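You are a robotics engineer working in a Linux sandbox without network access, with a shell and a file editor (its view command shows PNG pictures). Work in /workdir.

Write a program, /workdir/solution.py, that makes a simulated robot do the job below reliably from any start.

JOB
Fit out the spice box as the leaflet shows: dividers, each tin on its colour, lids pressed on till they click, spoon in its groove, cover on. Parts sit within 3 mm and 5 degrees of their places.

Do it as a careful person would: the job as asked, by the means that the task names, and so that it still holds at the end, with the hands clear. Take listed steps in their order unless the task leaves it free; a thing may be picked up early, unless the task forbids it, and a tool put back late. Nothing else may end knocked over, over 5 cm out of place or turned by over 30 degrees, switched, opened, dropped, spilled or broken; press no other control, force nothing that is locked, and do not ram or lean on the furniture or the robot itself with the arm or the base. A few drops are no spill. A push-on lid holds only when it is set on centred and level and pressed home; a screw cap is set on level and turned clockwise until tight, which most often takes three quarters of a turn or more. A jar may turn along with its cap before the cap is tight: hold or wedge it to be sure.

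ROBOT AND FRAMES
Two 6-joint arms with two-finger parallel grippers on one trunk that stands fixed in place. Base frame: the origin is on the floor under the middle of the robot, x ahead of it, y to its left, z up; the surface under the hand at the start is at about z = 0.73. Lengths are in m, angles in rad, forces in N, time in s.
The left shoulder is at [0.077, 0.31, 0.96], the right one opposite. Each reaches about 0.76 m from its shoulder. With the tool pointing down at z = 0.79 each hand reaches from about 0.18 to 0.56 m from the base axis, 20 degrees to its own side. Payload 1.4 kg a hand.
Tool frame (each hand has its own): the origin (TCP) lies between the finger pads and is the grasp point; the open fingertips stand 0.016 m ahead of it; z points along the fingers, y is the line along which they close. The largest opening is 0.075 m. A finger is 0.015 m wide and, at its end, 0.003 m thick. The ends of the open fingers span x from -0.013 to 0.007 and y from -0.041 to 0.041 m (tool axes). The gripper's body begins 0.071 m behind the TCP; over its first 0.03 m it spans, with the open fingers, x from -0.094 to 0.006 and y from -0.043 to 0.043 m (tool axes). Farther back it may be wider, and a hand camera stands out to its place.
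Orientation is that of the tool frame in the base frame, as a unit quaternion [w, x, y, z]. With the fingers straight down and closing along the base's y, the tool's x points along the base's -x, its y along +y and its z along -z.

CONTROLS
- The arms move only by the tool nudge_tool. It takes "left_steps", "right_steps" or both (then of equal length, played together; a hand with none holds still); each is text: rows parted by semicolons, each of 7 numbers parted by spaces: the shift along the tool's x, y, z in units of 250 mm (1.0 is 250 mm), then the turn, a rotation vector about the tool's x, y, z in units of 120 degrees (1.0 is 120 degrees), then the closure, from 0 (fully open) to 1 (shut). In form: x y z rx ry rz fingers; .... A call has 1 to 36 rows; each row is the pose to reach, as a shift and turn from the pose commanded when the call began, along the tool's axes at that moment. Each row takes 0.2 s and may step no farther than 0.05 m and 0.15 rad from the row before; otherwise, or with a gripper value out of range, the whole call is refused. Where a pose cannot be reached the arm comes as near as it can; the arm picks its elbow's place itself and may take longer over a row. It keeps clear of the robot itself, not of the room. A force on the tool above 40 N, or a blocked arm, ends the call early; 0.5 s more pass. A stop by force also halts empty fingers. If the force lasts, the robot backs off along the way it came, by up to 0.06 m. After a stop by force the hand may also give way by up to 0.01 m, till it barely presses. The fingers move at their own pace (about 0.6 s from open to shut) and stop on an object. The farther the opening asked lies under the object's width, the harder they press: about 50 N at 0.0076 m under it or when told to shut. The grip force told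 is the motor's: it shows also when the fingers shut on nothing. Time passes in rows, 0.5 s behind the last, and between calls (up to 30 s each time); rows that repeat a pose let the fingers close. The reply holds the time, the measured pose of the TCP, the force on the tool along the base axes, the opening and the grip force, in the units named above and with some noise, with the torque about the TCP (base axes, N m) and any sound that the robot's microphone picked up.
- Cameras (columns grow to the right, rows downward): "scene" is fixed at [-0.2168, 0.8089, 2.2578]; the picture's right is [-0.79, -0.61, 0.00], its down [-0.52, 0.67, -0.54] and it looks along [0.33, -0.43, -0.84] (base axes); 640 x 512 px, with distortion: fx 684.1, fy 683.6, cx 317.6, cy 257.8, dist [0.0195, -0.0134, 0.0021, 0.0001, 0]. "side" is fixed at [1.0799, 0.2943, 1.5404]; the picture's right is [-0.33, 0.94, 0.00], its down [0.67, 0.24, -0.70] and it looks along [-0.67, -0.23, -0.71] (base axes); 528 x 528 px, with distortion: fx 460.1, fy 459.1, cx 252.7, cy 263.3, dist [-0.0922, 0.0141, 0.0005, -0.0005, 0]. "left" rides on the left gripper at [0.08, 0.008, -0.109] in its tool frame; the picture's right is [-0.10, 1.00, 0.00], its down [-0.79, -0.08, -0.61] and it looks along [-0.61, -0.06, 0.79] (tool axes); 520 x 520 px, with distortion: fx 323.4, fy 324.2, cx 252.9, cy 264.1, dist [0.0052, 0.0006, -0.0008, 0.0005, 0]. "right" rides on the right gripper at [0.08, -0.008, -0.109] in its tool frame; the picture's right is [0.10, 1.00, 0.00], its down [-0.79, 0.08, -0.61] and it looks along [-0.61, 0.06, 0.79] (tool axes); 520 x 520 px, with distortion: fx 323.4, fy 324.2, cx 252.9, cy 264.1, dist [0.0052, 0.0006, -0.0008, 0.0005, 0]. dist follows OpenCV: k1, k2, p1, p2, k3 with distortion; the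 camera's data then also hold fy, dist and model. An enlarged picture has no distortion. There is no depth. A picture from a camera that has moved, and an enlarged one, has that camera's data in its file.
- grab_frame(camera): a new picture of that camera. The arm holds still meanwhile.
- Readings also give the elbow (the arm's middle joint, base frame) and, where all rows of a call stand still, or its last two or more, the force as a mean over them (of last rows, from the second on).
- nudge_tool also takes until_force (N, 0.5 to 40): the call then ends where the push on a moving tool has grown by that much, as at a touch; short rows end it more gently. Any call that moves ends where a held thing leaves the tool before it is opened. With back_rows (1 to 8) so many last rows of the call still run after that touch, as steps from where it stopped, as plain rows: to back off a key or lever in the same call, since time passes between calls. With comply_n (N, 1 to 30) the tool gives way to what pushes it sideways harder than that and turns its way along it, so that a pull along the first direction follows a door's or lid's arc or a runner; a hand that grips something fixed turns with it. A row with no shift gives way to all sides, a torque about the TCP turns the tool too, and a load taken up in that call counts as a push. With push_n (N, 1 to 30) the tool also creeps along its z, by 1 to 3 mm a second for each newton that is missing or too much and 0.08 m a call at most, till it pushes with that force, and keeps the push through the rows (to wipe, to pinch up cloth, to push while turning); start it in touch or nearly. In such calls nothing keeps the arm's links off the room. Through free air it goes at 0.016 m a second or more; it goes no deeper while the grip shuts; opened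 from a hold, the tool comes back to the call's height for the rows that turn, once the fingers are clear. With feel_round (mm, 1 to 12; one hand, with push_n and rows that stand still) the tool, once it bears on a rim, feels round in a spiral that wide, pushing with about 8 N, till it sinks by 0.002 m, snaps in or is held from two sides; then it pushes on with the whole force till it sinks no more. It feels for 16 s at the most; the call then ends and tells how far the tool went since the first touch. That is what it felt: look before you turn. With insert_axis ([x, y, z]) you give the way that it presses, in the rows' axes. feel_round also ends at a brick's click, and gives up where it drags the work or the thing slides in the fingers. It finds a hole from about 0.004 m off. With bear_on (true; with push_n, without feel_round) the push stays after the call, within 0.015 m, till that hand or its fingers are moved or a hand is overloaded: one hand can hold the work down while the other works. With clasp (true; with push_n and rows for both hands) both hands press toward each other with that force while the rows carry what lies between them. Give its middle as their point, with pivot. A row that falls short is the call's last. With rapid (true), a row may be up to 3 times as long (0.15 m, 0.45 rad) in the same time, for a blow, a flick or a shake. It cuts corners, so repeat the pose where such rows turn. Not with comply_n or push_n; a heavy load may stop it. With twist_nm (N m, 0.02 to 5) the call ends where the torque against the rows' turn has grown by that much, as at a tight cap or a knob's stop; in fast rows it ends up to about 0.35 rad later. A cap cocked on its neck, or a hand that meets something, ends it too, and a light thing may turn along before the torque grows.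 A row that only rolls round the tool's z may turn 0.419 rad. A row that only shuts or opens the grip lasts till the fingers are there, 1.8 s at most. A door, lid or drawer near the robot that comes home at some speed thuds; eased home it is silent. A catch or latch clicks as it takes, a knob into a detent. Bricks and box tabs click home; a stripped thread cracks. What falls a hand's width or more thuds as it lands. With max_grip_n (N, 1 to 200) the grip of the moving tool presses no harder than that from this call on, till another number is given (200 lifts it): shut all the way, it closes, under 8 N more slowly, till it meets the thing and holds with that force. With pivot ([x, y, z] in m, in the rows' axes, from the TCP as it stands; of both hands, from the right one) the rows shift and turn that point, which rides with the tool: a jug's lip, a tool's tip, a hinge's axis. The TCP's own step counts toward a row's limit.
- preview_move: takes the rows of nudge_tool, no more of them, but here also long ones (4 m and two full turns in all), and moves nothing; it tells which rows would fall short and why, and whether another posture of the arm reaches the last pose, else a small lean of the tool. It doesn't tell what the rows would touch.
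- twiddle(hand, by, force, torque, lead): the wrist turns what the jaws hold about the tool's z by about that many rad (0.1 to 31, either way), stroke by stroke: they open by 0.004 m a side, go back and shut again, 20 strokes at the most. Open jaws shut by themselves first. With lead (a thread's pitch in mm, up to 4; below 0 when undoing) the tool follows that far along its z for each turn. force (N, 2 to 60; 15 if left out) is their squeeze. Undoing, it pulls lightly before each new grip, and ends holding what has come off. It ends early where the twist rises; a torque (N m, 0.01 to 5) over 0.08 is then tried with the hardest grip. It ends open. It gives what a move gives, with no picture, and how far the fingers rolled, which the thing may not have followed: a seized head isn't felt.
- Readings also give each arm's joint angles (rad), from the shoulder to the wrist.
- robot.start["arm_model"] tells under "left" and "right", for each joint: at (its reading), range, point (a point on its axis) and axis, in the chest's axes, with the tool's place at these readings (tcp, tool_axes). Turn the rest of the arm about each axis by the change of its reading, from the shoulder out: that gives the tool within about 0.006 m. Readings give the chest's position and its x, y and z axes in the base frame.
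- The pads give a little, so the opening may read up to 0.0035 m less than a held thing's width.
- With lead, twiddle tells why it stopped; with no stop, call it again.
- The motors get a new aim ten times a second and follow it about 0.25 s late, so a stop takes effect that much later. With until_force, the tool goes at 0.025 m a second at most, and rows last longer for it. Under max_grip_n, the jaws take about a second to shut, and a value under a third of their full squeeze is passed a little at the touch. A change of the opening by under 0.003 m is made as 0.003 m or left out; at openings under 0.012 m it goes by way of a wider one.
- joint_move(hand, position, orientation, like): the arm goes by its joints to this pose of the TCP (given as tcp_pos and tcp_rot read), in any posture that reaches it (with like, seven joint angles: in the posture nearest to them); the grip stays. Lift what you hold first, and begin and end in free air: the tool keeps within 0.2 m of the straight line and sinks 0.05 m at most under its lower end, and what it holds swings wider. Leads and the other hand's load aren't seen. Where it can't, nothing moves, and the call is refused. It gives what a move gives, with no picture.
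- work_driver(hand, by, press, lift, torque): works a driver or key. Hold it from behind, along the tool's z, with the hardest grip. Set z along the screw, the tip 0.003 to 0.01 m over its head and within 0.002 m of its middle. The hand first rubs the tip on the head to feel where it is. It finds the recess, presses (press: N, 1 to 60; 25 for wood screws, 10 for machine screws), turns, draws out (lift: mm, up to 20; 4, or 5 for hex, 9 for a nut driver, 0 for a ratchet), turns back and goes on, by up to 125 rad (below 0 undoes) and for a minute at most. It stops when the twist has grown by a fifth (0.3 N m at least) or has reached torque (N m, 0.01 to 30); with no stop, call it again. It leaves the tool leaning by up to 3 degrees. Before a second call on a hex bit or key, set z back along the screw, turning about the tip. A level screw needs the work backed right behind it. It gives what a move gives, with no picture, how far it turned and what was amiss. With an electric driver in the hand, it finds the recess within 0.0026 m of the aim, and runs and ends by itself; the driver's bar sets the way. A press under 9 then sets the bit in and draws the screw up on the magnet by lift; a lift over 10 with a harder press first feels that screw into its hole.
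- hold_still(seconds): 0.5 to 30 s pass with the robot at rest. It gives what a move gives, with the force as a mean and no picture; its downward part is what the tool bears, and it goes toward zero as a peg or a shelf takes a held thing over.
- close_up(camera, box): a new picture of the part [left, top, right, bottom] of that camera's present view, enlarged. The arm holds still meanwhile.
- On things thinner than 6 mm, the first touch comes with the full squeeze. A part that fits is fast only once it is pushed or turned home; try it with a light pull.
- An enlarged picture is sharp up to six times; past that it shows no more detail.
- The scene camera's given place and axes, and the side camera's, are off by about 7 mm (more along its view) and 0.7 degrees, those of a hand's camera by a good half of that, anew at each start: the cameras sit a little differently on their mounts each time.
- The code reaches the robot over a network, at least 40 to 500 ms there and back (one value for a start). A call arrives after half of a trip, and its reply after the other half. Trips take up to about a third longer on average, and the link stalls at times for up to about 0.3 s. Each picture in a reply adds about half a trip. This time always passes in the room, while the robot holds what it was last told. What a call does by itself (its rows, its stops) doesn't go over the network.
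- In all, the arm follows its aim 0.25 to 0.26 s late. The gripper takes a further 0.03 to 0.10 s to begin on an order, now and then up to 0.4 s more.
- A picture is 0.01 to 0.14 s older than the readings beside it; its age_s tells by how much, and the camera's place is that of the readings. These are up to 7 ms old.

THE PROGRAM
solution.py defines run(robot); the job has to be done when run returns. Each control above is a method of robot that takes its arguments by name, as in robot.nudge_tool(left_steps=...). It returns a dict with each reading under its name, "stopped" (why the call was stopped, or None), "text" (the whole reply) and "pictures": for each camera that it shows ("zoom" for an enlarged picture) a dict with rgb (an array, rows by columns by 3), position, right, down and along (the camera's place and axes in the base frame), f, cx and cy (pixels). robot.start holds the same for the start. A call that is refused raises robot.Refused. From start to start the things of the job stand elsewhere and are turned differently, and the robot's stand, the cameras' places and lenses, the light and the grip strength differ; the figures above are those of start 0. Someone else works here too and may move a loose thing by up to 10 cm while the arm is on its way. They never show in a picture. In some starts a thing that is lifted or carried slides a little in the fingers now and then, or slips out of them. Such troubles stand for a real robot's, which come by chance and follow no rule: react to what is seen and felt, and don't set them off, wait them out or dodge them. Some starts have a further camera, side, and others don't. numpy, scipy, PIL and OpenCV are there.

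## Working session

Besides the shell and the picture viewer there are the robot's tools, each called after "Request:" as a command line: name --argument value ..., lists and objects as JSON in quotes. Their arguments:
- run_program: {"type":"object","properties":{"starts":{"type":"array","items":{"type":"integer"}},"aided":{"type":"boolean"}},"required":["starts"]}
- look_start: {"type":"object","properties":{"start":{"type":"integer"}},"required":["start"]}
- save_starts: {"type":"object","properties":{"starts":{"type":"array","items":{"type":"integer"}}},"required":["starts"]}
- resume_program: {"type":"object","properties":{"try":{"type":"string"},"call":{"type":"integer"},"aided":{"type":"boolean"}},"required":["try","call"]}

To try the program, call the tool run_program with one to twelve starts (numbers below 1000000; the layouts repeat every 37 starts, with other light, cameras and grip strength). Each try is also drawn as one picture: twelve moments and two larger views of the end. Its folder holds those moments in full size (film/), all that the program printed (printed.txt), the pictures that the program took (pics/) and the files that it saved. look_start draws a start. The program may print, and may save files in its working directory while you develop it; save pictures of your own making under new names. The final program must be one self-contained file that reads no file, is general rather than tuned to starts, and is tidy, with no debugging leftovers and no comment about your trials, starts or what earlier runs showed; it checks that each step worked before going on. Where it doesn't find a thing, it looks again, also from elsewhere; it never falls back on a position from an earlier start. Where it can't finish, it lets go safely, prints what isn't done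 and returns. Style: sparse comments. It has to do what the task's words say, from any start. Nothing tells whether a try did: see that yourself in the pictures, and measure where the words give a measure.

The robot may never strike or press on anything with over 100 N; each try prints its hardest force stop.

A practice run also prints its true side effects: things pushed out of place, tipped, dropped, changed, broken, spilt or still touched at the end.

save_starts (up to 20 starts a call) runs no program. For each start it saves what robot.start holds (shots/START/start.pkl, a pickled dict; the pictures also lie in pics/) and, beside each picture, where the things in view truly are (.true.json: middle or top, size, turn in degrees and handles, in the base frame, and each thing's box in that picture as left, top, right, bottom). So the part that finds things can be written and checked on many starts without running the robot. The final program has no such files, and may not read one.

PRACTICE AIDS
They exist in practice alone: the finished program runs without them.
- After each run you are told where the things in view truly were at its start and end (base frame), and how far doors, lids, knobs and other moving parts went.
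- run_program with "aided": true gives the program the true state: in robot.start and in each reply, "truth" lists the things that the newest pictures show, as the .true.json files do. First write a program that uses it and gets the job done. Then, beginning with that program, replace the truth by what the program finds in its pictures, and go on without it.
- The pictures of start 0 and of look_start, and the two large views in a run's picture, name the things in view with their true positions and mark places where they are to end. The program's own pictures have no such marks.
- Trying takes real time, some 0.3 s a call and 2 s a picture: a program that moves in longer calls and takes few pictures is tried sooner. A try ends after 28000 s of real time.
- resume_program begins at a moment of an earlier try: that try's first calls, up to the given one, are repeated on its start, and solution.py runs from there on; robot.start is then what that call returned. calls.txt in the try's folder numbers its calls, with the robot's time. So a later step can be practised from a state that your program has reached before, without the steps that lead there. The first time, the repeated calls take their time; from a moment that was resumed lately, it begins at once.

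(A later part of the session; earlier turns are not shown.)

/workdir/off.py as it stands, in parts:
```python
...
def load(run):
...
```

```bash
cd /workdir && cat src/find.py src/things.py src/calib.py devkit.py off.py dv.py dry.py lg.py py
```

```text
from shapes import *  #dev

AREA = (0.12, 0.86, -0.52, 0.62)


def patch(x0, x1, y0, y1, step):
    return lattice((x0, y0), (x1, y1), step)


def disc(r1, step, r0=0.0):
    P = patch(-r1, r1, -r1, r1, step)
    return P[(np.hypot(*P.T) <= r1 * 1.01) & (np.hypot(*P.T) >= r0)]


class Plan:
    """Views laid onto level planes and averaged, where patterns of materials can be sought."""

    def __init__(self, views, area=AREA, cell=0.004, edge=0.15):
        self.views, self.cell, self.edge = views, cell, int(edge / cell) + 1
        xs, ys = (np.arange(a - self.edge * cell, b + self.edge * cell, cell) for a, b in (area[:2], area[2:]))
        self.xy = np.stack(np.meshgrid(xs, ys, indexing="ij"), -1)
        self.planes, self.layers = {}, {}

    def layer(self, material, z):
        """How like the material things look at height z; at (z, r), on the near side of an upright drum."""
        if z not in self.planes:
            height, radius = z if isinstance(z, tuple) else (z, 0)
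            P = np.dstack([self.xy, np.full(self.xy.shape[:2], TABLE + height)])
            self.planes[z] = []
            for view in self.views:
                level = unit(view.T[:3, 3] - P) * [1, 1, 0]
                X = apply(inv(view.T), P + radius * unit(level))
                uv = view.pixels(X).astype(np.float32)
                weight = view.clear(uv) * (X[..., 2] > 0.03) * np.clip(0.4 / np.linalg.norm(X, axis=2), 0, 1) ** 2
                if radius:
                    weight *= np.clip(3 * np.linalg.norm(level, axis=2) - 0.6, 0, 1)
                self.planes[z].append((view, uv, weight.astype(np.float32)))
        if (material, z) not in self.layers:
            total = sum(w * cv2.remap(likeness(v, material), uv, None, cv2.INTER_LINEAR) for v, uv, w in self.planes[z])
            self.layers[material, z] = (total + 0.015) / (sum(w for _, _, w in self.planes[z]) + 0.05)
        return self.layers[material, z]

    def scores(self, pattern, yaw=0.0):
        b, (n, m) = self.edge, self.xy.shape[:2]
        score = np.ones((n - 2 * b, m - 2 * b), np.float32)
        for material, z, points, weight in pattern:
            layer, total = self.layer(material, z), np.zeros_like(score)
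            for i, j in np.rint(points @ rot(UP * yaw)[:2, :2].T / self.cell).astype(int):
                total += layer[b + i:n - b + i, b + j:m - b + j]
            score *= (total / len(points) * 0.95 + 0.05) ** weight
        return score

    def bare(self):
        """The places where the table shows nothing but its wood."""
        return self.xy[self.layer("bare", 0.0) > 0.55]

    def seek(self, pattern, yaws=(0.0,), count=1, apart=0.04, taken=None):
        """The best places for a pattern, as (score, x, y, yaw); taken(xy) tells which are ruled out."""
        stack = np.array([self.scores(pattern, yaw) for yaw in yaws])
        best, turn, found = stack.max(0), stack.argmax(0), []
        xy = self.xy[self.edge:-self.edge, self.edge:-self.edge]
        if taken:
            best[taken(xy.reshape(-1, 2)).reshape(best.shape)] = -9
        for _ in range(count):
            at = np.unravel_index(np.argmax(best), best.shape)
            found.append((float(best[at]), *xy[at], yaws[turn[at]]))
            best[np.linalg.norm(xy - xy[at], axis=2) < apart] = -9
        return found


def bars(half, ys, step=0.008):
    return np.vstack([patch(-half, half, y, y, step) for y in ys])


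def border(x, y, step):
    return np.vstack([bars(x, (-y, y), step), bars(y, (-x, x), step)[:, ::-1]])


BOX_PATTERN = ([(colour, FLOOR, disc(0.014, 0.014) + at, 0.08) for colour, at in SPOTS.items()]
               + [("felt", 0.028, bars(0.05, (-0.085, -0.073), 0.012), 0.25),
                  ("brown", 0.034, border(0.093, 0.0815, 0.015) - [0, 0.0185], 0.27)])
LID_PATTERN = [("steel", 0.008, disc(0.02, 0.004, 0.014), 0.5), ("knob", 0.018, disc(0.004, 0.004), 0.3),
               ("table", 0.008, disc(0.04, 0.008, 0.033), 0.2)]
RACK_PATTERN = [("brown", 0.008, bars(0.048, [-0.017]), 0.25), ("brown", 0.008, bars(0.048, [0.017]), 0.25),
                ("table", 0.028, bars(0.048, (-0.034, 0, 0.034)), 0.2), ("table", 0.008, border(0.072, 0.068, 0.016), 0.3)]
COVER_PATTERN = [("brown", 0.051, border(0.094, 0.082, 0.024), 0.4), ("brass", 0.064, disc(0.006, 0.004), 0.3),
                 ("table", 0.051, border(0.108, 0.098, 0.024), 0.3)]
SPOON_PATTERN = [("steel", 0.008, patch(-0.048, 0.02, 0, 0, 0.004), 0.3), ("steel", 0.008, disc(0.007, 0.004) + [0.038, 0], 0.3),
                 ("table", 0.008, patch(-0.048, 0.016, 0.014, 0.014, 0.008), 0.2),
                 ("table", 0.008, patch(-0.048, 0.016, -0.014, -0.014, 0.008), 0.2)]
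LEAFLET_PATTERN = [("paper", 0.012, patch(0.007, 0.007, -0.2, 0.2, 0.016), 0.3),
                   ("paper", 0.05, np.array([[0.029, y] for y in (-0.195, -0.17, -0.03, 0.025, 0.17, 0.195)]), 0.3),
                   ("table", 0.0, patch(-0.008, -0.008, -0.2, 0.2, 0.016), 0.2),
                   ("table", 0.012, np.array([[x, y] for x in (0, 0.016) for y in (-0.23, 0.23)]), 0.2)]


def tin_pattern(colour):
    return [(FILLINGS[colour], 0.035, disc(0.012, 0.004), 0.4), (colour, (0.019, 0.0237), disc(0.004, 0.004), 0.4),
            ("table", 0.035, disc(0.048, 0.008, 0.04), 0.2)]
from find import *  #dev

RESTING = [0.02, 0.02, 0.002, 0.004, 0.004, 0.3]
PLATE = ((-0.3, -0.45, 0.8), (0.15, 0.45, 0.89))


def turns(count, period=2 * np.pi):
    return np.arange(count) * period / count


class Thing:
    """Something on the table, with its pose T once it has been found."""

    def __init__(self, name, shape, pattern=None, radius=0.024, yaws=(0.0,), doubts=(0.0,)):
        self.name, self.shape, self.pattern, self.radius = name, shape, pattern, radius
        self.yaws, self.doubts = yaws, doubts
        self.T, self.home, self.done = None, None, False
        self.riders = []

    def put(self, T):
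        self.T = T
        for rider, seat in self.riders:
            rider.put(T @ seat)


class World:
    """The things, where they stand, and the room that they leave."""

    def __init__(self):
        self.box = Thing("box", box_shape(), BOX_PATTERN, 0.1, turns(60))
        self.rack = Thing("rack", rack_shape(), RACK_PATTERN, 0.055, turns(24, np.pi), turns(2))
        self.cover = Thing("cover", cover_shape(), COVER_PATTERN, 0.1, turns(24, np.pi), turns(2, np.pi))
        self.spoon = Thing("spoon", spoon_shape(), SPOON_PATTERN, 0.005, turns(90), turns(2))
        self.leaflet = Thing("leaflet", leaflet_shape(), LEAFLET_PATTERN, 0.2, np.linspace(-0.6, 0.6, 31))
        self.dividers = [Thing("long divider", divider_shape(0.09, (-0.03, 0.03))),
                         Thing("first short divider", divider_shape(0.06)),
                         Thing("second short divider", divider_shape(0.06))]
        self.tins = {colour: Thing(f"{colour} tin", tin_shape(colour), tin_pattern(colour)) for colour in SPOTS}
        self.lids = [Thing("lid", lid_shape(), LID_PATTERN) for _ in SPOTS]
        self.rack.riders = [(d, flat(0, y, 0.006)) for d, y in zip(self.dividers, (0.034, 0, -0.034))]
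        self.things = [self.box, self.leaflet, self.cover, self.rack, *self.dividers, self.spoon,
                       *self.tins.values(), *self.lids]
        self.wall = AREA[2]

    def others(self, *these):
        return [t for t in self.things if t.T is not None and t not in these]

    def around(self, thing, T):
        """Shapes and poses of what may hide a thing at T."""
        return [(t.shape, t.T) for t in self.others(thing, self.leaflet, *(r for r, _ in thing.riders))
                if np.linalg.norm(t.T[:2, 3] - T[:2, 3]) < t.radius + thing.radius + 0.1]

    def distance(self, P, things):
        gap = np.full(len(P), 1.0)
        for t in things:
            near = np.linalg.norm(P[:, :2] - t.T[:2, 3], axis=1) < 1.5 * t.radius + 0.09
            if near.any():
                gap[near] = np.minimum(gap[near], t.shape.distance(apply(inv(t.T), P[near])))
        return gap

    def clearance(self, P, room, *ignored):
        """The least gap between points, less the room that each wants, and anything around."""
        plate = np.maximum(PLATE[0] - P, P - PLATE[1]).max(1)
        fixed = np.minimum(np.minimum(P[:, 1] - self.wall - 0.01, plate), P[:, 2] - TABLE + 0.003)
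        return float(np.min(np.minimum(fixed, self.distance(P, self.others(*ignored))) - room))

    def outline(self, thing):
        """A thing's shape together with the shapes of those that ride on it."""
        s = Shape()
        s.walls, s.drums, s.blocks, s.rows = thing.shape.walls, thing.shape.drums, list(thing.shape.blocks), thing.shape.rows
        for rider, seat in thing.riders if thing is self.rack else ():
            s.rows = np.concatenate([s.rows, rider.shape.rows[::2] + np.outer(np.arange(7) == 0, seat[:3, 3])])
            s.blocks += [np.add(b, seat[:3, 3]) for b in rider.shape.blocks]
        return s

    def best_views(self, thing, T, views, count):
        def worth(view):
            P = apply(T, thing.shape.rows[::4, 0])
            seen = view.clear(view.project(P)) & (apply(inv(view.T), P)[:, 2] > 0.03)
            return seen.mean() ** 2 * unit(view.T[:3, 3] - T[:3, 3])[2] / np.linalg.norm(view.T[:3, 3] - T[:3, 3])
        return [v for v in sorted(views, key=worth, reverse=True)[:count] if worth(v) > 0.05]

    def fit(self, thing, T, view, within=0.012, turn=0.08):
        """Fit a thing that stands on the table to one view."""
        sigma = np.array(RESTING)
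        if len(thing.yaws) == 1:
            sigma[5], turn = 0.001, 0
        if thing is self.spoon:
            sigma[2:5] = 0.005, 0.1, 0.15
        return Fit([view], self.outline(thing), T, sigma, self.around(thing, T), [within, within, 0, 0, 0, turn])

    def locate(self, thing, plan, count=3):
        """Find a thing in the plan's views; returns how sure that is, from 0 to 1."""
        solid = [t for t in self.others(thing, self.spoon, *self.dividers) if not t.done]

        def taken(xy):
            P = np.column_stack([xy, np.full(len(xy), TABLE + 0.005)])
            return (self.distance(P, solid) < 0.5 * min(thing.radius, 0.04)) | (xy[:, 1] < self.wall)

        sure, places = 0.0, plan.seek(thing.pattern, thing.yaws, count, taken=taken)
        for score, x, y, yaw in places:
            for doubt in thing.doubts if score > max(0.42, 0.8 * places[0][0]) else ():
                T = flat(x, y, TABLE + FLOOR * (thing is self.box), yaw + doubt)
                fits = [self.fit(thing, T, view, 0.018, 0.12) for view in self.best_views(thing, T, plan.views, 2)]
                fits = [f for f in fits if f.count > 12]
                if fits and score * np.mean([f.support for f in fits]) > sure:
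                    sure, best = score * np.mean([f.support for f in fits]), max(fits, key=lambda f: f.support * f.count ** 0.5)
        if sure:
            thing.put(best.T)
        return sure

    def find_room(self, views):
        """Find the leaflet, and the wall where the table ends on the right."""
        plan = Plan(views, (*AREA[:1], 0.95, -0.7, 0.6), 0.008, 0.25)
        _, x, y, yaw = plan.seek(LEAFLET_PATTERN, self.leaflet.yaws)[0]
        self.leaflet.put(flat(x, y, TABLE, yaw))
        rows = (plan.xy[:, 0, 0] > 0.3) & (plan.xy[:, 0, 0] < 0.7)
        wood = np.percentile(plan.layer("table", 0.0)[rows], 70, axis=0) > 0.5
        self.wall = plan.xy[0, np.argmax(wood), 1]
from arm import *  #dev
from find import *  #dev

BOX = box_shape()
LEVEL = [0, 1, 5]


def find_mount(arm, views):
    """Set where the camera sits on the gripper, from the outline of the open fingers."""
    for view in views:
        view.T, view.blocked[:] = MOUNT[arm.name], 0
        view.blocked[355:] = 1
    fit = Fit(views, finger_shape(views[0].opening), np.eye(4), [0.004] * 3 + [0.004] * 3,
              search=[0.013, 0.009, 0.013, 0, 0, 0])
    if fit.support > 0.5:
        arm.mount = inv(fit.T) @ MOUNT[arm.name]
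    for view in views:
        arm.place(view)
    return fit.support


def sight_box(view, area=AREA):
    """The empty box in one view of an arm whose errors may still be unknown."""
    score, x, y, yaw = Plan([view], area, 0.006).seek(BOX_PATTERN, np.arange(60) * np.pi / 30)[0]
    if score < 0.4:
        return None
    fit = Fit([view], BOX, flat(x, y, TABLE + FLOOR, yaw), [0.02] * 3 + [0.05] * 3,
              reach=(0.012, 0.008, 0.005, 0.003, 0.002, 0.0015))
    return fit if fit.support > 0.6 and fit.count > 120 else None


def calibrate(arms, sightings, box):
    """Fit the arms' errors and the box's place so that all sightings agree; returns the box and their misses."""
    n = len(ERROR_SPREAD)
    prior = np.r_[np.tile(ERROR_SPREAD, len(arms)) ** -2, 0, 0, 0]
    noise = np.diag(np.repeat([0.0008, 0.0021], 3) ** 2)
    for _ in range(4):
        H = np.diag(prior)
        pull = -prior * np.concatenate([arm.errors - ERROR_MEAN for arm in arms] + [np.zeros(3)])
        misses = []
        for view, seen, info in sightings:
            arm, told = view.arm, view.told @ inv(MOUNT[view.arm.name])
            tool = arm.true(told)
            miss = untwist(inv(box) @ tool @ arm.mount @ seen)
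            S = arm.sensitivity(told)[1]
            S[:3] += np.cross(S[3:].T, box[:3, 3] - tool[:3, 3]).T
            J = np.hstack([np.kron(np.eye(2), box[:3, :3].T) @ S * (a is arm) for a in arms] + [-np.eye(6)[:, LEVEL]])
            W = np.linalg.inv(np.linalg.inv(info) + noise)
            W /= max(1, miss @ W @ miss / 25) ** 0.5
            H += J.T @ W @ J
            pull -= J.T @ W @ miss
            misses.append(miss)
        step = np.linalg.solve(H, pull)
        for i, arm in enumerate(arms):
            arm.errors += step[i * n:(i + 1) * n]
        box = box @ flat(step[-3], step[-2], 0, step[-1])
    return box, np.array(misses)
import sys; sys.path.insert(0,'/workdir'); sys.path.insert(0,'/workdir/src')
import pickle, time
class Rec:
    """logs every call"""
    def __init__(s,robot):
        s._r=robot; s.base=0; s.start=robot.start; s.Refused=robot.Refused
        s.log=[('start',{},{k:v for k,v in robot.start.items() if k!='pictures'},0)]; s.t0=time.time()
    def __getattr__(s,name):
        def f(**k):
            r=getattr(s._r,name)(**k)
            s.log.append((name,k,{a:b for a,b in r.items() if a!='pictures'},time.time()-s.t0)); return r
        return f
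    def count(s): return len(s.log)-1+s.base
    def save(s): pickle.dump(s.log,open('log.pkl','wb'))
import os, glob, traceback, numpy as np
np.set_printoptions(precision=1,suppress=True,linewidth=170)
def key(r): return '_'.join('%.4f'%v for v in [r['t']/100,*r['left_tcp_pos'],*r['right_tcp_pos']])
def checkpoint(job,name):
    """pickle the job with the number of calls made so far"""
    R=job.link.robot
    if R.log[-1][0] in('grab_frame','close_up'): job.link.call('hold_still',seconds=.5)
    job.debug=None
    for a in job.arms:
        if a.lens is not None: a.lens=__import__('copy').copy(a.lens); a.lens.rgb=a.lens.img=a.lens.maps=a.lens.blocked=None
    job.link.robot=None; last=job.link.last; job.link.last={k:v for k,v in last.items() if k not in('pictures','truth')}
    n=len(R.log)-1+R.base; os.makedirs('/workdir/ck',exist_ok=True)
    pickle.dump((job,n,name),open(f'/workdir/ck/{key(last)}.pkl','wb')); job.link.robot=R; job.link.last=last
    print(f'{name}@{n}',end=' ',flush=True)
def restore(R):
    if R.start['t']==0: return None
    vec=lambda k:np.array(k.split('_'),float); me=vec(key(R.start))
    f=min(glob.glob('/workdir/ck/*.pkl'),key=lambda f:np.linalg.norm(vec(os.path.basename(f)[:-4])-me)); print('restored, off by %.4f'%np.linalg.norm(vec(os.path.basename(f)[:-4])-me))
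    job,R.base,name=pickle.load(open(f,'rb')); job.link.robot=R; job.link.last=R.start; job.stage=name; return job
def mm(d): return ' '.join(f'{v:.1f}' for v in np.r_[np.asarray(d[:3])*1e3,np.degrees(d[3:])])
def harness(f):
    def run(robot):
        R=Rec(robot)
        try: f(R)
        except Exception: print('\n'.join(traceback.format_exc().splitlines()[-7:]))
        finally: R.save()
    return run
def refresh(J):
    """take shapes, grasps and the like from the current code"""
    import job
    class S: start=J.start0; Refused=Exception
    N=job.Job(S())
    for a,b in zip(J.world.things,N.world.things):
        for k,v in b.__dict__.items():
            if k not in('T','done','riders','home') or k not in a.__dict__: a.__dict__[k]=v
    for a,b in [(J,N),(J.world,N.world),*zip(J.arms,N.arms)]:
        for k,v in b.__dict__.items(): a.__dict__.setdefault(k,v)
    for a in J.arms:
        if a.lens is None: a.look()
def begin(R):
    import job
    J=restore(R)
    if J is None:
        J=job.Job(R); J.start0={k:v for k,v in R.start.items() if k not in('pictures','truth')}; J.survey(); checkpoint(J,'S')
    else: refresh(J)
    return J
"""offline access to recorded runs"""
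import sys; sys.path.insert(0,'/workdir')
from dv import *
from arm import *
from find import *
class Stub:
    Refused=Exception
def load(run):
    log=pickle.load(open(run+'/log.pkl','rb')); r=Stub(); r.start=log[0][2]; L=Link(r); A={h:Arm(L,h) for h in('left','right')}
    fs=sorted(glob.glob(run+'/pics/*.png')); V=[]; last=r.start
    def mk(f,h,n):
        v=View(loadpic(f)); v.arm=A[h]; v.opening=last[h+'_opening']; v.name=f.split('/')[-1][:-4]; v.n=n; v.last=last; A[h].place(v); V.append(v)
    for h in A: mk(run+f'/pics/000_{h}.png',h,0)
    fs=[f for f in fs if '/000_' not in f]; T={}
    for n,(name,k,rep,t) in enumerate(log):
        if 'left_tcp_pos' in rep: last=rep
        if name in('grab_frame','close_up'):
            f=fs.pop(0)
            if k['camera'] in A: mk(f,k['camera'],n)
        for t in rep.get('truth',[]):
            if not any(np.linalg.norm(np.subtract(o['centre'],t['centre']))<.005 for o in T.get(t['name'],[])): T.setdefault(t['name'],[]).append(t)
    return A,V,T,log
def boxT(T):
    b=T['spice box'][0]; return flat(*b['centre'][:2],.74,np.radians(b['yaw']))@flat(0,.01825)
RUNS=sorted(glob.glob('/workdir/runs/01[12]_start*'))
from calib import *
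def calib_run(run,verbose=False):
    A,V,T,log=load(run); S=[]; fits=[]
    for h,a in A.items():
        vs=[v for v in V if v.arm is a]
        sup=find_mount(a,[v for v in vs if v.opening>.07][:7])
        for v in vs: a.place(v)
        for v in vs[:12]:
            f=sight_box(v,(.25,.7,-.1,.35))
            if f: S.append((v,inv(v.T)@f.T,f.info)); fits.append(f)
            if verbose: print(v.name,f and (round(f.support,2),f.count))
    B=fits[0].T; B,m=calibrate(list(A.values()),S,flat(*B[:2,3],.74,yaw_of(B)))
    for v in V: v.arm.place(v)
    return A,V,T,log,B,m,S
def loadcal(run):
    A,V,T,log=load(run); c,B,S=pickle.load(open(run+'/cal.pkl','rb'))
    for h,a in A.items(): a.errors,a.mount=c[h]
    for v in V: v.arm.place(v)
    G=B@inv(boxT(T))
    return A,V,T,B,G
def poseT(t,G,z=.73): 
    P=G@flat(*t['centre'][:2],z,np.radians(t['yaw'])); return flat(*P[:2,3],z,yaw_of(P))
TINS={'cinnamon tin':'red','ginger tin':'yellow','cardamom tin':'green','fennel tin':'blue','pepper tin':'black','cloves tin':'purple'}
from job import *
def ckjob(name,n=-1):
    L=[pickle.load(open(f,'rb')) for f in sorted(glob.glob('/workdir/ck/*.pkl'),key=__import__('os').path.getmtime)]
    return [l[0] for l in L if l[2]==name][n]
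def viewof(f,arm,opening):
    v=View(loadpic(f)); v.arm=arm; v.opening=opening; arm.place(v); return v
import sys; sys.path.insert(0,'/workdir/src')
from core import *
import json, glob, pickle
np.set_printoptions(precision=4,suppress=True,linewidth=170)
def loadpic(f):
    p=json.load(open(f[:-4]+'.json')); p['rgb']=cv2.imread(f)[:,:,::-1].copy(); return p
def show(ims,out='tmp/a.jpg',cols=3,W=600):
    U=[]
    H=max(int(im.shape[0]*W/im.shape[1]) for im in ims)
    for im in ims:
        sc=W/im.shape[1]; im=cv2.resize(np.clip(im,0,255).astype(np.uint8),(W,int(im.shape[0]*sc)),interpolation=cv2.INTER_AREA if sc<1 else cv2.INTER_CUBIC)
        if im.ndim==2: im=np.dstack([im]*3)
        t=np.zeros((H,W,3),np.uint8); t[:im.shape[0]]=im; U.append(t)
    while len(U)%cols: U.append(np.zeros((H,W,3),np.uint8))
    cv2.imwrite('/workdir/'+out,np.vstack([np.hstack(U[i:i+cols]) for i in range(0,len(U),cols)])[:,:,::-1],[cv2.IMWRITE_JPEG_QUALITY,92])
def dots(im,uv,col=(0,255,0),s=1,r=1):
    for u in np.asarray(uv).reshape(-1,2):
        if np.all(np.abs(u)<5000): cv2.circle(im,(int((u[0]+.5)*s*8-4),int((u[1]+.5)*s*8-4)),int(r*8),col,-1,cv2.LINE_AA,3)

def drawfit(f,s=2,views=None,crop=True,gamma=.8):
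    out=[]; k=0
    for t in f.traces:
        im=cv2.resize((255*(t.view.img/255)**gamma).astype(np.uint8),None,fx=s,fy=s,interpolation=cv2.INTER_CUBIC)
        g=f.good[k:k+len(t.P)]; k+=len(t.P); uv=t.view.project(apply(f.T,t.P))
        dots(im,uv[g],(0,255,0),s,1); dots(im,uv[~g],(255,0,255),s,1)
        if crop:
            c=(uv.min(0)+uv.max(0))/2*s; h=np.ptp(uv,axis=0).max()*s/2+25
            im=cv2.getRectSubPix(im,(int(2*h),int(2*h)),tuple(map(float,c)))
        out.append(im)
    return out
"""dry run of solution.py on a recorded survey, with a perfect arm and perfect fits: finds plain bugs"""
import sys; sys.path.insert(0,'/workdir')
from off import *; import devkit, job, fit, things, runpy, os, time
def make(run):
    A,V,T,B,G=loadcal(run); log=pickle.load(open(run+'/log.pkl','rb')); s=Stub(); s.start=log[0][2]; J=Job(s); W=J.world
    for a in J.arms: a.errors,a.mount=A[a.name].errors,A[a.name].mount
    vs=[v for v in V if v.n==0 or v.opening<.01]+[v for v in V if v.n and v.opening>.07][::2]
    W.box.put(B); W.find_room(vs); P=Plan(vs); J.bare=P.bare()
    for t in [W.cover,W.rack,*sorted(W.tins.values(),key=lambda t:'black' in t.name),*W.lids,W.spoon]: W.locate(t,P)
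    J.start0=s.start; J.link.robot=None; return J
def dry(J):
    P=loadpic('/workdir/runs/012_start0/pics/018_left.png')
    class Fake:
        Refused=KeyboardInterrupt; start=dict(J.link.last); last=dict(J.link.last,stopped=None,text=''); width=0
        def put(s,h,T):
            q=np.zeros(7); q[JOINTS]=[a for a in J.arms if a.name==h][0].chain.joints(T)
            s.last=dict(s.last,**{h+'_tcp_pos':list(T[:3,3]),h+'_tcp_rot':to_quat(T[:3,:3]),h+'_joint angles':list(q)})
        def nudge_tool(s,**k):
            for h in('left','right'):
                if h+'_steps' in k:
                    r=np.array(k[h+'_steps'].split(';')[-1].split(),float); s.put(h,frame(s.last[h+'_tcp_pos'],from_quat(s.last[h+'_tcp_rot']))@twist(r[:6]*ROW))
                    s.last[h+'_opening']=max(.075*(1-r[6]),Fake.width); s.last['text']='click'*('push_n' in k)
            return s.last
        def hold_still(s,**k): return s.last
        def preview_move(s,**k): return {'text':'every row is in reach'}
        def joint_move(s,hand,position,orientation,like): s.put(hand,frame(position,from_quat(orientation))); return s.last
        def grab_frame(s,camera,**k):
            T=frame(s.last[camera+'_tcp_pos'],from_quat(s.last[camera+'_tcp_rot']))@MOUNT[camera]
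            p=dict(P,position=T[:3,3],right=T[:3,0],down=T[:3,1],along=T[:3,2]); return {'pictures':{camera:p,'zoom':p}}
        close_up=grab_frame
    pick=Job.pick
    def p2(s,trip): Fake.width=trip.grasp.width-.001; return pick(s,trip)
    def fake(s,views,shape,guess,sigma,*a,**k): assert len(sigma)==6; s.T,s.support,s.count,s.spread,s.info=guess,1.,100,np.full(6,1e-4),np.eye(6)*1e8
    def beg(R): J.link.robot=R; devkit.refresh(J); return J
    init=Fit.__init__; Job.pick=p2; Fit.__init__=fake; devkit.checkpoint=lambda *a:None; devkit.begin=beg
    os.chdir('/workdir/tmp'); open('notes.txt','w'); t0=time.time(); runpy.run_path('/workdir/solution.py')['run'](Fake())
    print(' '.join(l.split()[0][:3]+':'+(lambda w:w[0][0].upper()+w[1][0]+w[5])(l[max(l.find(' left '),l.find(' right ')):].split()) for l in open('notes.txt') if ' cost ' in l),'%.0fs'%(time.time()-t0))
    Job.pick=pick; Fit.__init__=init
if __name__=='__main__':
    for n in sys.argv[1:] or ['0']:
        f=f'/workdir/tmp/dry{n}.pkl'
        if not os.path.exists(f): pickle.dump(make([r for r in RUNS if r.endswith('start'+n)][0]),open(f,'wb'))
        print(n,end=' '); dry(pickle.load(open(f,'rb')))
"""lg.py run from to : calls of a run, numbered as in notes"""
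import sys,pickle,re
run,a,b=sys.argv[1],int(sys.argv[2]),int(sys.argv[3])
import glob; d=glob.glob(f'/workdir/runs/{run}*')[0]
L=pickle.load(open(d+'/log.pkl','rb')); tot=len([l for l in open(d+'/calls.txt') if l[0].isdigit()]); base=int(open(d+'/calls.txt').read().split('\n')[-2].split()[0])-(len(L)-1)
for i,(name,k,r,t) in enumerate(L):
    if a<=i+base<=b and 't' in r and name not in('grab_frame','close_up'):
        h='right' if 'right_steps' in k or k.get('hand')=='right' else 'left'
        extra=[l for l in r.get('text','').split('\n') if not re.match(r'(t:|left_|right_|chest|left joints|right joints|truth)',l)]
        print(i+base,name[:5],h[0],len(k.get(h+'_steps','').split(';')),r['t'],r[h+'_tcp_pos'],r[h+'_wrist_force'],r[h+'_opening'],[round(v,2) for v in r[h+'_joint angles']] if len(sys.argv)>4 else '',*extra)
#!/bin/bash
cd /workdir; PYTHONPATH=$PYTHONPATH:/workdir:/workdir/src exec python "$@"
```

```bash
cd /workdir && cat solution.py && cat aims.py && cat tmp/m5.py && ls runs | tail -20 && cat runs/027*/printed.txt | head -80
```

```text
import sys; sys.path.insert(0,'/workdir')
from devkit import *
from job import *
@harness
def run(R):
    np.set_printoptions(precision=2,suppress=True,linewidth=170)
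    J=begin(R); arm=J.arms[0]
    Q=lambda: np.degrees(np.array(arm.reading('joint angles'))[JOINTS]-arm.chain.joints(arm.aim))
    for r,lean in((.52,.26),(.36,0)):
        T=frame(np.r_[arm.chain.base+r*np.array([np.cos(-.4),np.sin(-.4)]),.86],pointing(-.4,lean)); arm.move(T,rest=4)
        q0=arm.chain.joints(arm.aim); note('posture',q0)
        for j,rows in((3,2),(3,12),(2,2),(1,2)):
            for d in((1,2,1,0,-1,0) if j==3 else (.5,1,.5,0)):
                a=arm.chain.joints(arm.aim); g=q0+np.radians(d)*np.eye(6)[j]; b=np.array(arm.reading('joint angles'))[JOINTS]
                arm.send([arm.chain.fk(a+(g-a)*k/rows) for k in range(1,rows+1)]); A=Q(); dq=np.degrees(np.array(arm.reading('joint angles'))[JOINTS]-b)
                J.link.call('hold_still',seconds=1.5); B=Q()
                note(j,rows,d,'dq',dq[1:4],'q-aim',A[1:4],'later',B[1:4],'dx',mm(untwist(inv(arm.aim)@arm.told())[[0,1,2,4]]),arm.reading('mean force'))
"""rebuild the commanded joints of each call from a log"""
from off import *
def history(run):
    L=pickle.load(open(glob.glob(f'/workdir/runs/{run}*')[0]+'/log.pkl','rb')); s=L[0][2]
    return L
def rebuild(L,J):
    aim={a.name:a.aim.copy() for a in J.arms}; out=[]
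    for i,(name,k,r,t) in enumerate(L):
        for a in J.arms:
            h=a.name
            if name=='nudge_tool' and h+'_steps' in k:
                rows=k[h+'_steps'].split(';'); aim[h]=aim[h]@twist(np.array(rows[-1].split(),float)[:6]*ROW)
                if r['stopped'] or 'out of reach' in r['text']: aim[h]=frame(r[h+'_tcp_pos'],from_quat(r[h+'_tcp_rot']))
                q=np.array(r[h+'_joint angles'])[JOINTS]; Jm=a.chain.jacobian(q)
                out.append(dict(i=i,h=h,n=len(rows),aim=a.chain.joints(aim[h]),q=q,tau=Jm.T@np.r_[r[h+'_wrist_force'],r[h+'_moment']],F=np.array(r[h+'_wrist_force']),p=np.array(r[h+'_tcp_pos']),pa=aim[h][:3,3],op=r[h+'_opening']))
            if name=='joint_move' and k['hand']==h: aim[h]=frame(k['position'],from_quat(k['orientation']))
    return out
from off import *
from things import *
import time
np.set_printoptions(precision=2)
for run in RUNS:
    A,V,T,B,G=loadcal(run); t0=time.time()
    vs=[v for v in V if v.n==0 or v.opening<.01]+[v for v in V if v.n and v.opening>.07][::3]
    W=World(); W.box.put(B); W.find_room(vs); P=Plan(vs); out=run[-2:]+f' wall{W.wall:.2f} leaf {W.leaflet.T[0,3]:.2f},{W.leaflet.T[1,3]:.2f},{np.degrees(yaw_of(W.leaflet.T)):.0f} '
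    def rep(th,name,per=None):
        global out
        s=W.locate(th,P)
        ts=[poseT(t,G) for t in T.get(name,[])]
        if name=='long divider': ts=[t@flat(0,-.034) for t in ts]
        if not ts or not s: out+=f'?{s:.2f}|'; return
        e=min((np.hypot(*(t[:2,3]-th.T[:2,3])),abs(np.degrees(wrap(yaw_of(t)-yaw_of(th.T),per or 1e-9)))) for t in ts)
        out+=f'{th.name[:3]}{s*100:.0f}:'+(f'{e[0]*1e3:.0f}' if e[0]<.03 or th.name!='lid' else '-')+(f',{e[1]:.0f}' if per else '')+' '
    rep(W.cover,'spice box cover',np.pi); rep(W.rack,'long divider',2*np.pi)
    for n in sorted(TINS,key=lambda n:n=='pepper tin'): rep(W.tins[TINS[n]],n)
    for l in W.lids: rep(l,'tin lid')
    rep(W.spoon,'steel spice spoon',2*np.pi)
    print(out,f'{time.time()-t0:.1f}s')
012_start23
012_start3
012_start8
013_start0
013_start3
014_start0
015_start0
016_start0
017_start0
018_start0
019_start0
020_start0
020_start3
021_start0
022_start0
023_start0
024_start3
025_start0
026_start0
027_start0
restored, off by 0.0004
```

```bash
cd /workdir && cat runs/027*/notes.txt | cut -c1-170; ls runs/027*; python - <<'E'
import pickle
L=pickle.load(open('/workdir/runs/027_start0/log.pkl','rb'))
print(L[3][2]['text'])
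print(L[0][2]['arm_model']['left'])
E
```

```text
posture [ 0.41  1.02  0.75  1.06  1.57 -0.03]
3 2 1 dq [0.   0.63 0.29] q-aim [-0.23  0.41 -0.77] later [-0.23  0.41 -0.77] dx -2.2 0.6 -0.1 -0.6 [3.86, -1.67, 0.48]
3 2 2 dq [ 0.11 -0.52  1.32] q-aim [-0.12 -0.11 -0.45] later [-0.   -0.39 -0.05] dx -2.6 -0.1 -1.8 -0.5 [-9.1, 3.77, -1.0]
3 2 1 dq [ 0.4  -0.11  0.  ] q-aim [ 0.4  -0.51  0.95] later [ 0.28 -0.51  0.61] dx 1.5 -0.2 0.5 0.5 [5.78, -2.35, 0.93]
3 2 0 dq [ 0.17 -0.46 -0.4 ] q-aim [ 0.46 -0.97  1.21] later [ 0.4  -0.68  0.92] dx 2.3 1.0 0.2 0.7 [6.46, -2.88, 0.89]
3 2 -1 dq [-0.11  0.8  -1.38] q-aim [0.28 0.12 0.55] later [0.17 0.12 0.32] dx 3.1 0.2 1.9 0.7 [9.72, -4.05, 0.09]
3 2 0 dq [0.   0.29 0.  ] q-aim [ 0.17  0.41 -0.68] later [ 0.17  0.41 -0.68] dx 0.1 0.5 2.9 -0.1 [1.44, -0.66, -1.62]
3 12 1 dq [-0.4  -0.63  1.32] q-aim [-0.23 -0.22 -0.37] later [-0.12 -0.22 -0.37] dx -3.1 1.2 -1.8 -0.7 [-2.88, 1.09, 0.18]
3 12 2 dq [0.   0.74 0.69] q-aim [-0.12  0.52 -0.68] later [-0.23  0.7  -0.68] dx 0.2 0.3 1.3 -0.2 [7.08, -3.2, 0.45]
3 12 1 dq [ 0.52 -0.57  0.  ] q-aim [0.28 0.12 0.32] later [0.28 0.12 0.32] dx 3.3 -0.2 2.3 0.7 [9.29, -4.21, 0.29]
3 12 0 dq [-0.29  0.17 -1.09] q-aim [-0.    0.3   0.23] later [-0.    0.3   0.23] dx 2.3 -0.1 0.7 0.5 [6.27, -2.74, 1.07]
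3 12 -1 dq [ 0.   -0.17 -1.2 ] q-aim [-0.    0.12  0.03] later [0.05 0.01 0.03] dx -0.1 -0.2 0.3 -0.0 [-5.11, 2.19, -1.49]
3 12 0 dq [-0.17  0.    0.8 ] q-aim [-0.12  0.01 -0.17] later [-0.12  0.12 -0.17] dx -0.9 0.1 -0.6 -0.3 [3.29, -1.44, 1.15]
2 2 0.5 dq [0.11 0.17 0.  ] q-aim [-0.   -0.2  -0.17] later [-0.   -0.2  -0.17] dx -2.5 0.2 -0.9 -0.6 [1.18, -0.52, 0.82]
2 2 1 dq [0.   0.63 0.  ] q-aim [-0.   -0.07 -0.17] later [-0.   -0.19 -0.17] dx -1.3 -0.0 -0.3 -0.3 [-6.39, 2.69, -1.27]
2 2 0.5 dq [ 0.17 -1.32  0.4 ] q-aim [ 0.17 -1.01  0.23] later [ 0.17 -1.01  0.35] dx -3.2 0.8 -2.1 -0.5 [-9.18, 3.88, -0.99]
2 2 0 dq [0.   0.11 0.  ] q-aim [ 0.17 -0.39  0.35] later [ 0.17 -0.51  0.35] dx -0.6 0.7 -0.4 -0.0 [-6.44, 2.74, -1.38]
1 2 0.5 dq [ 0.29  0.11 -0.52] q-aim [-0.04 -0.39 -0.17] later [ 0.07 -0.56  0.  ] dx -2.6 0.3 -1.4 -0.4 [-9.26, 4.11, -1.1]
1 2 1 dq [ 0.11  1.55 -0.17] q-aim [-0.32  0.98 -0.17] later [-0.32  0.7  -0.17] dx 1.8 0.0 0.0 0.2 [-6.23, 2.6, -1.09]
1 2 0.5 dq [ 0.06 -1.09  0.11] q-aim [ 0.24 -0.39 -0.05] later [ 0.24 -0.28 -0.05] dx -1.1 0.3 1.0 -0.1 [4.21, -1.73, 0.97]
1 2 0 dq [ 0.   -0.69  0.46] q-aim [ 0.74 -0.97  0.41] later [0.17 0.58 0.  ] dx 4.2 0.4 3.4 0.8 [4.13, -1.86, -1.19]
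posture [ 0.41  0.56  1.57  0.97  1.57 -0.03]
3 2 1 dq [-0.17  0.23  0.23] q-aim [ 0.3   0.09 -0.46] later [ 0.3  -0.02 -0.29] dx -1.0 -1.1 1.9 -0.1 [-2.66, 1.09, -1.16]
3 2 2 dq [-0.11  0.    0.8 ] q-aim [ 0.19 -0.02 -0.48] later [ 0.19 -0.02 -0.37] dx -1.3 -0.8 1.3 -0.3 [1.94, -0.66, -0.81]
3 2 1 dq [ 0.    0.   -0.11] q-aim [ 0.19 -0.02  0.52] later [ 0.19 -0.02  0.52] dx 2.0 -0.6 0.4 0.6 [0.37, -0.29, -0.49]
3 2 0 dq [ 0.    0.   -0.97] q-aim [ 0.19 -0.02  0.54] later [ 0.19 -0.02  0.31] dx 1.5 -0.3 0.7 0.5 [-0.1, -0.22, -0.11]
3 2 -1 dq [-0.11  0.11 -0.92] q-aim [0.07 0.09 0.4 ] later [0.07 0.09 0.34] dx 1.9 -0.6 0.6 0.5 [3.71, -1.63, -0.36]
3 2 0 dq [0.   0.   0.29] q-aim [ 0.07  0.09 -0.37] later [ 0.07  0.09 -0.37] dx -1.1 -0.9 0.8 -0.1 [0.6, -0.56, -1.21]
3 12 1 dq [ 0.   -0.11  1.09] q-aim [ 0.07 -0.02 -0.29] later [ 0.07 -0.02 -0.29] dx -1.0 -0.5 0.5 -0.2 [-2.54, 0.91, -1.53]
3 12 2 dq [0.   0.11 0.8 ] q-aim [ 0.07  0.09 -0.48] later [ 0.07  0.09 -0.37] dx -1.0 -0.8 1.2 -0.2 [-2.35, 0.79, -1.16]
3 12 1 dq [ 0.    0.17 -0.4 ] q-aim [0.07 0.26 0.23] later [0.07 0.26 0.23] dx 2.3 0.0 1.0 0.5 [0.43, -0.22, -1.16]
3 12 0 dq [ 0.   -0.46 -0.8 ] q-aim [ 0.07 -0.2   0.43] later [ 0.07 -0.2   0.54] dx 1.0 -0.9 -0.6 0.3 [-0.95, 0.37, -0.06]
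3 12 -1 dq [ 0.    0.06 -1.03] q-aim [ 0.07 -0.14  0.51] later [ 0.07 -0.14  0.51] dx 1.5 -0.1 -0.6 0.4 [-0.62, 0.28, 0.02]
3 12 0 dq [-0.06  0.4   0.11] q-aim [ 0.02  0.26 -0.37] later [ 0.02  0.21 -0.37] dx -0.3 0.0 1.1 -0.2 [-0.93, 0.38, -1.94]
2 2 0.5 dq [0.   0.46 0.11] q-aim [ 0.02  0.16 -0.26] later [ 0.02  0.28 -0.26] dx 0.1 -0.5 1.0 -0.1 [4.61, -2.18, -0.61]
2 2 1 dq [0.   0.57 0.  ] q-aim [ 0.02  0.35 -0.26] later [-0.1   0.35 -0.37] dx 0.7 -0.6 1.2 0.1 [4.15, -1.75, -0.29]
2 2 0.5 dq [ 0.11 -0.74  0.17] q-aim [ 0.02  0.11 -0.2 ] later [ 0.02  0.11 -0.26] dx -0.8 -0.5 0.7 -0.1 [0.15, -0.15, 0.46]
2 2 0 dq [ 0.   -0.52  0.06] q-aim [ 0.02  0.09 -0.2 ] later [ 0.02  0.21 -0.2 ] dx 0.0 0.2 0.3 -0.1 [2.05, -0.99, 0.33]
1 2 0.5 dq [0.06 0.06 0.  ] q-aim [-0.43  0.26 -0.2 ] later [-0.43  0.26 -0.2 ] dx -0.3 0.0 -1.3 -0.3 [-1.39, 0.56, 0.95]
1 2 1 dq [0.4 0.  0. ] q-aim [-0.52  0.26 -0.2 ] later [-0.41  0.26 -0.26] dx -0.1 0.2 -1.2 -0.4 [-1.19, 0.61, 1.57]
1 2 0.5 dq [ 0.   -0.29  0.06] q-aim [ 0.09 -0.02 -0.2 ] later [-0.02  0.09 -0.2 ] dx -0.5 0.3 0.6 -0.0 [1.62, -0.97, 0.06]
1 2 0 dq [-0.57  0.29  0.  ] q-aim [-0.1   0.38 -0.2 ] later [-0.1   0.38 -0.2 ] dx 1.5 -0.1 1.0 0.2 [1.36, -0.7, -0.99]
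calls.txt
film
film.png
log.pkl
notes.txt
pics
printed.txt
solution.py
t: 79.5
left_tcp_pos: [0.5476, 0.092, 0.8695]
left_tcp_rot: [0.157, 0.214, 0.964, -0.032]
left_wrist_force: [-9.2, 2.9, -1.1]
left_mean force: [-6.99, 2.94, -0.55]
left_moment: [-0.02, -0.06, -0.04]
left_opening: 0.0748
left_grip_force: 0.0
left_joint angles: [0.405, 1.014, 0.0, 0.75, 1.058, 1.566, -0.033]
left_elbow: [0.2839, 0.204, 1.1]
right_tcp_pos: [0.3542, -0.2516, 0.9673]
right_tcp_rot: [0.004, 0.003, 1.0, 0.008]
right_wrist_force: [2.1, 0.4, -0.6]
right_mean force: [2.33, 0.27, 0.04]
right_moment: [0.07, -0.02, -0.06]
right_opening: 0.0751
right_grip_force: 0.0
right_joint angles: [0.134, 0.258, 0.0, 1.583, 1.293, 1.557, 0.14]
right_elbow: [0.147, -0.288, 1.215]
left joints allow a turn about the tool's z of: [2.094, -2.094]
chest position: [-0.0001, -0.0001, 0.9599]
chest axes: [[1.0, 0.0, 0.0], [0.0, 1.0, 0.0], [0.0, 0.0, 1.0]]
{'at': [-0.51924, 0.09215, 0.0, 1.69402, 1.36589, 1.57638, -0.50841], 'range': [[-2.58309, 3.01942], [-1.53589, 2.05949], [0.0, 0.0], [0.03491, 3.05433], [-1.53589, 1.53589], [0.03491, 3.10669], [-2.05949, 2.05949]], 'point': [[0.06, 0.3, -0.0409], [0.0774, 0.3099, 0.0], [0.0774, 0.3099, 0.0], [0.0985, 0.3219, 0.2629], [0.3174, 0.4471, 0.2691], [0.351, 0.4663, 0.1947], [0.3163, 0.4467, 0.1598]], 'axis': [[0.0, 0.0, -1.0], [-0.4962, 0.8682, 0.0], [0.0, 0.0, 0.0], [-0.4962, 0.8682, 0.0], [-0.4962, 0.8682, 0.0], [0.8682, 0.4962, -0.0105], [0.0119, 0.0003, 0.9999]], 'slides': [False, False, False, False, False, False, False], 'tcp': [0.2707, 0.4462, 0.0294], 'tool_axes': [[-0.9999, -0.0107, 0.0119], [-0.0107, 0.9999, -0.0002], [-0.0119, -0.0003, -0.9999]]}
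```

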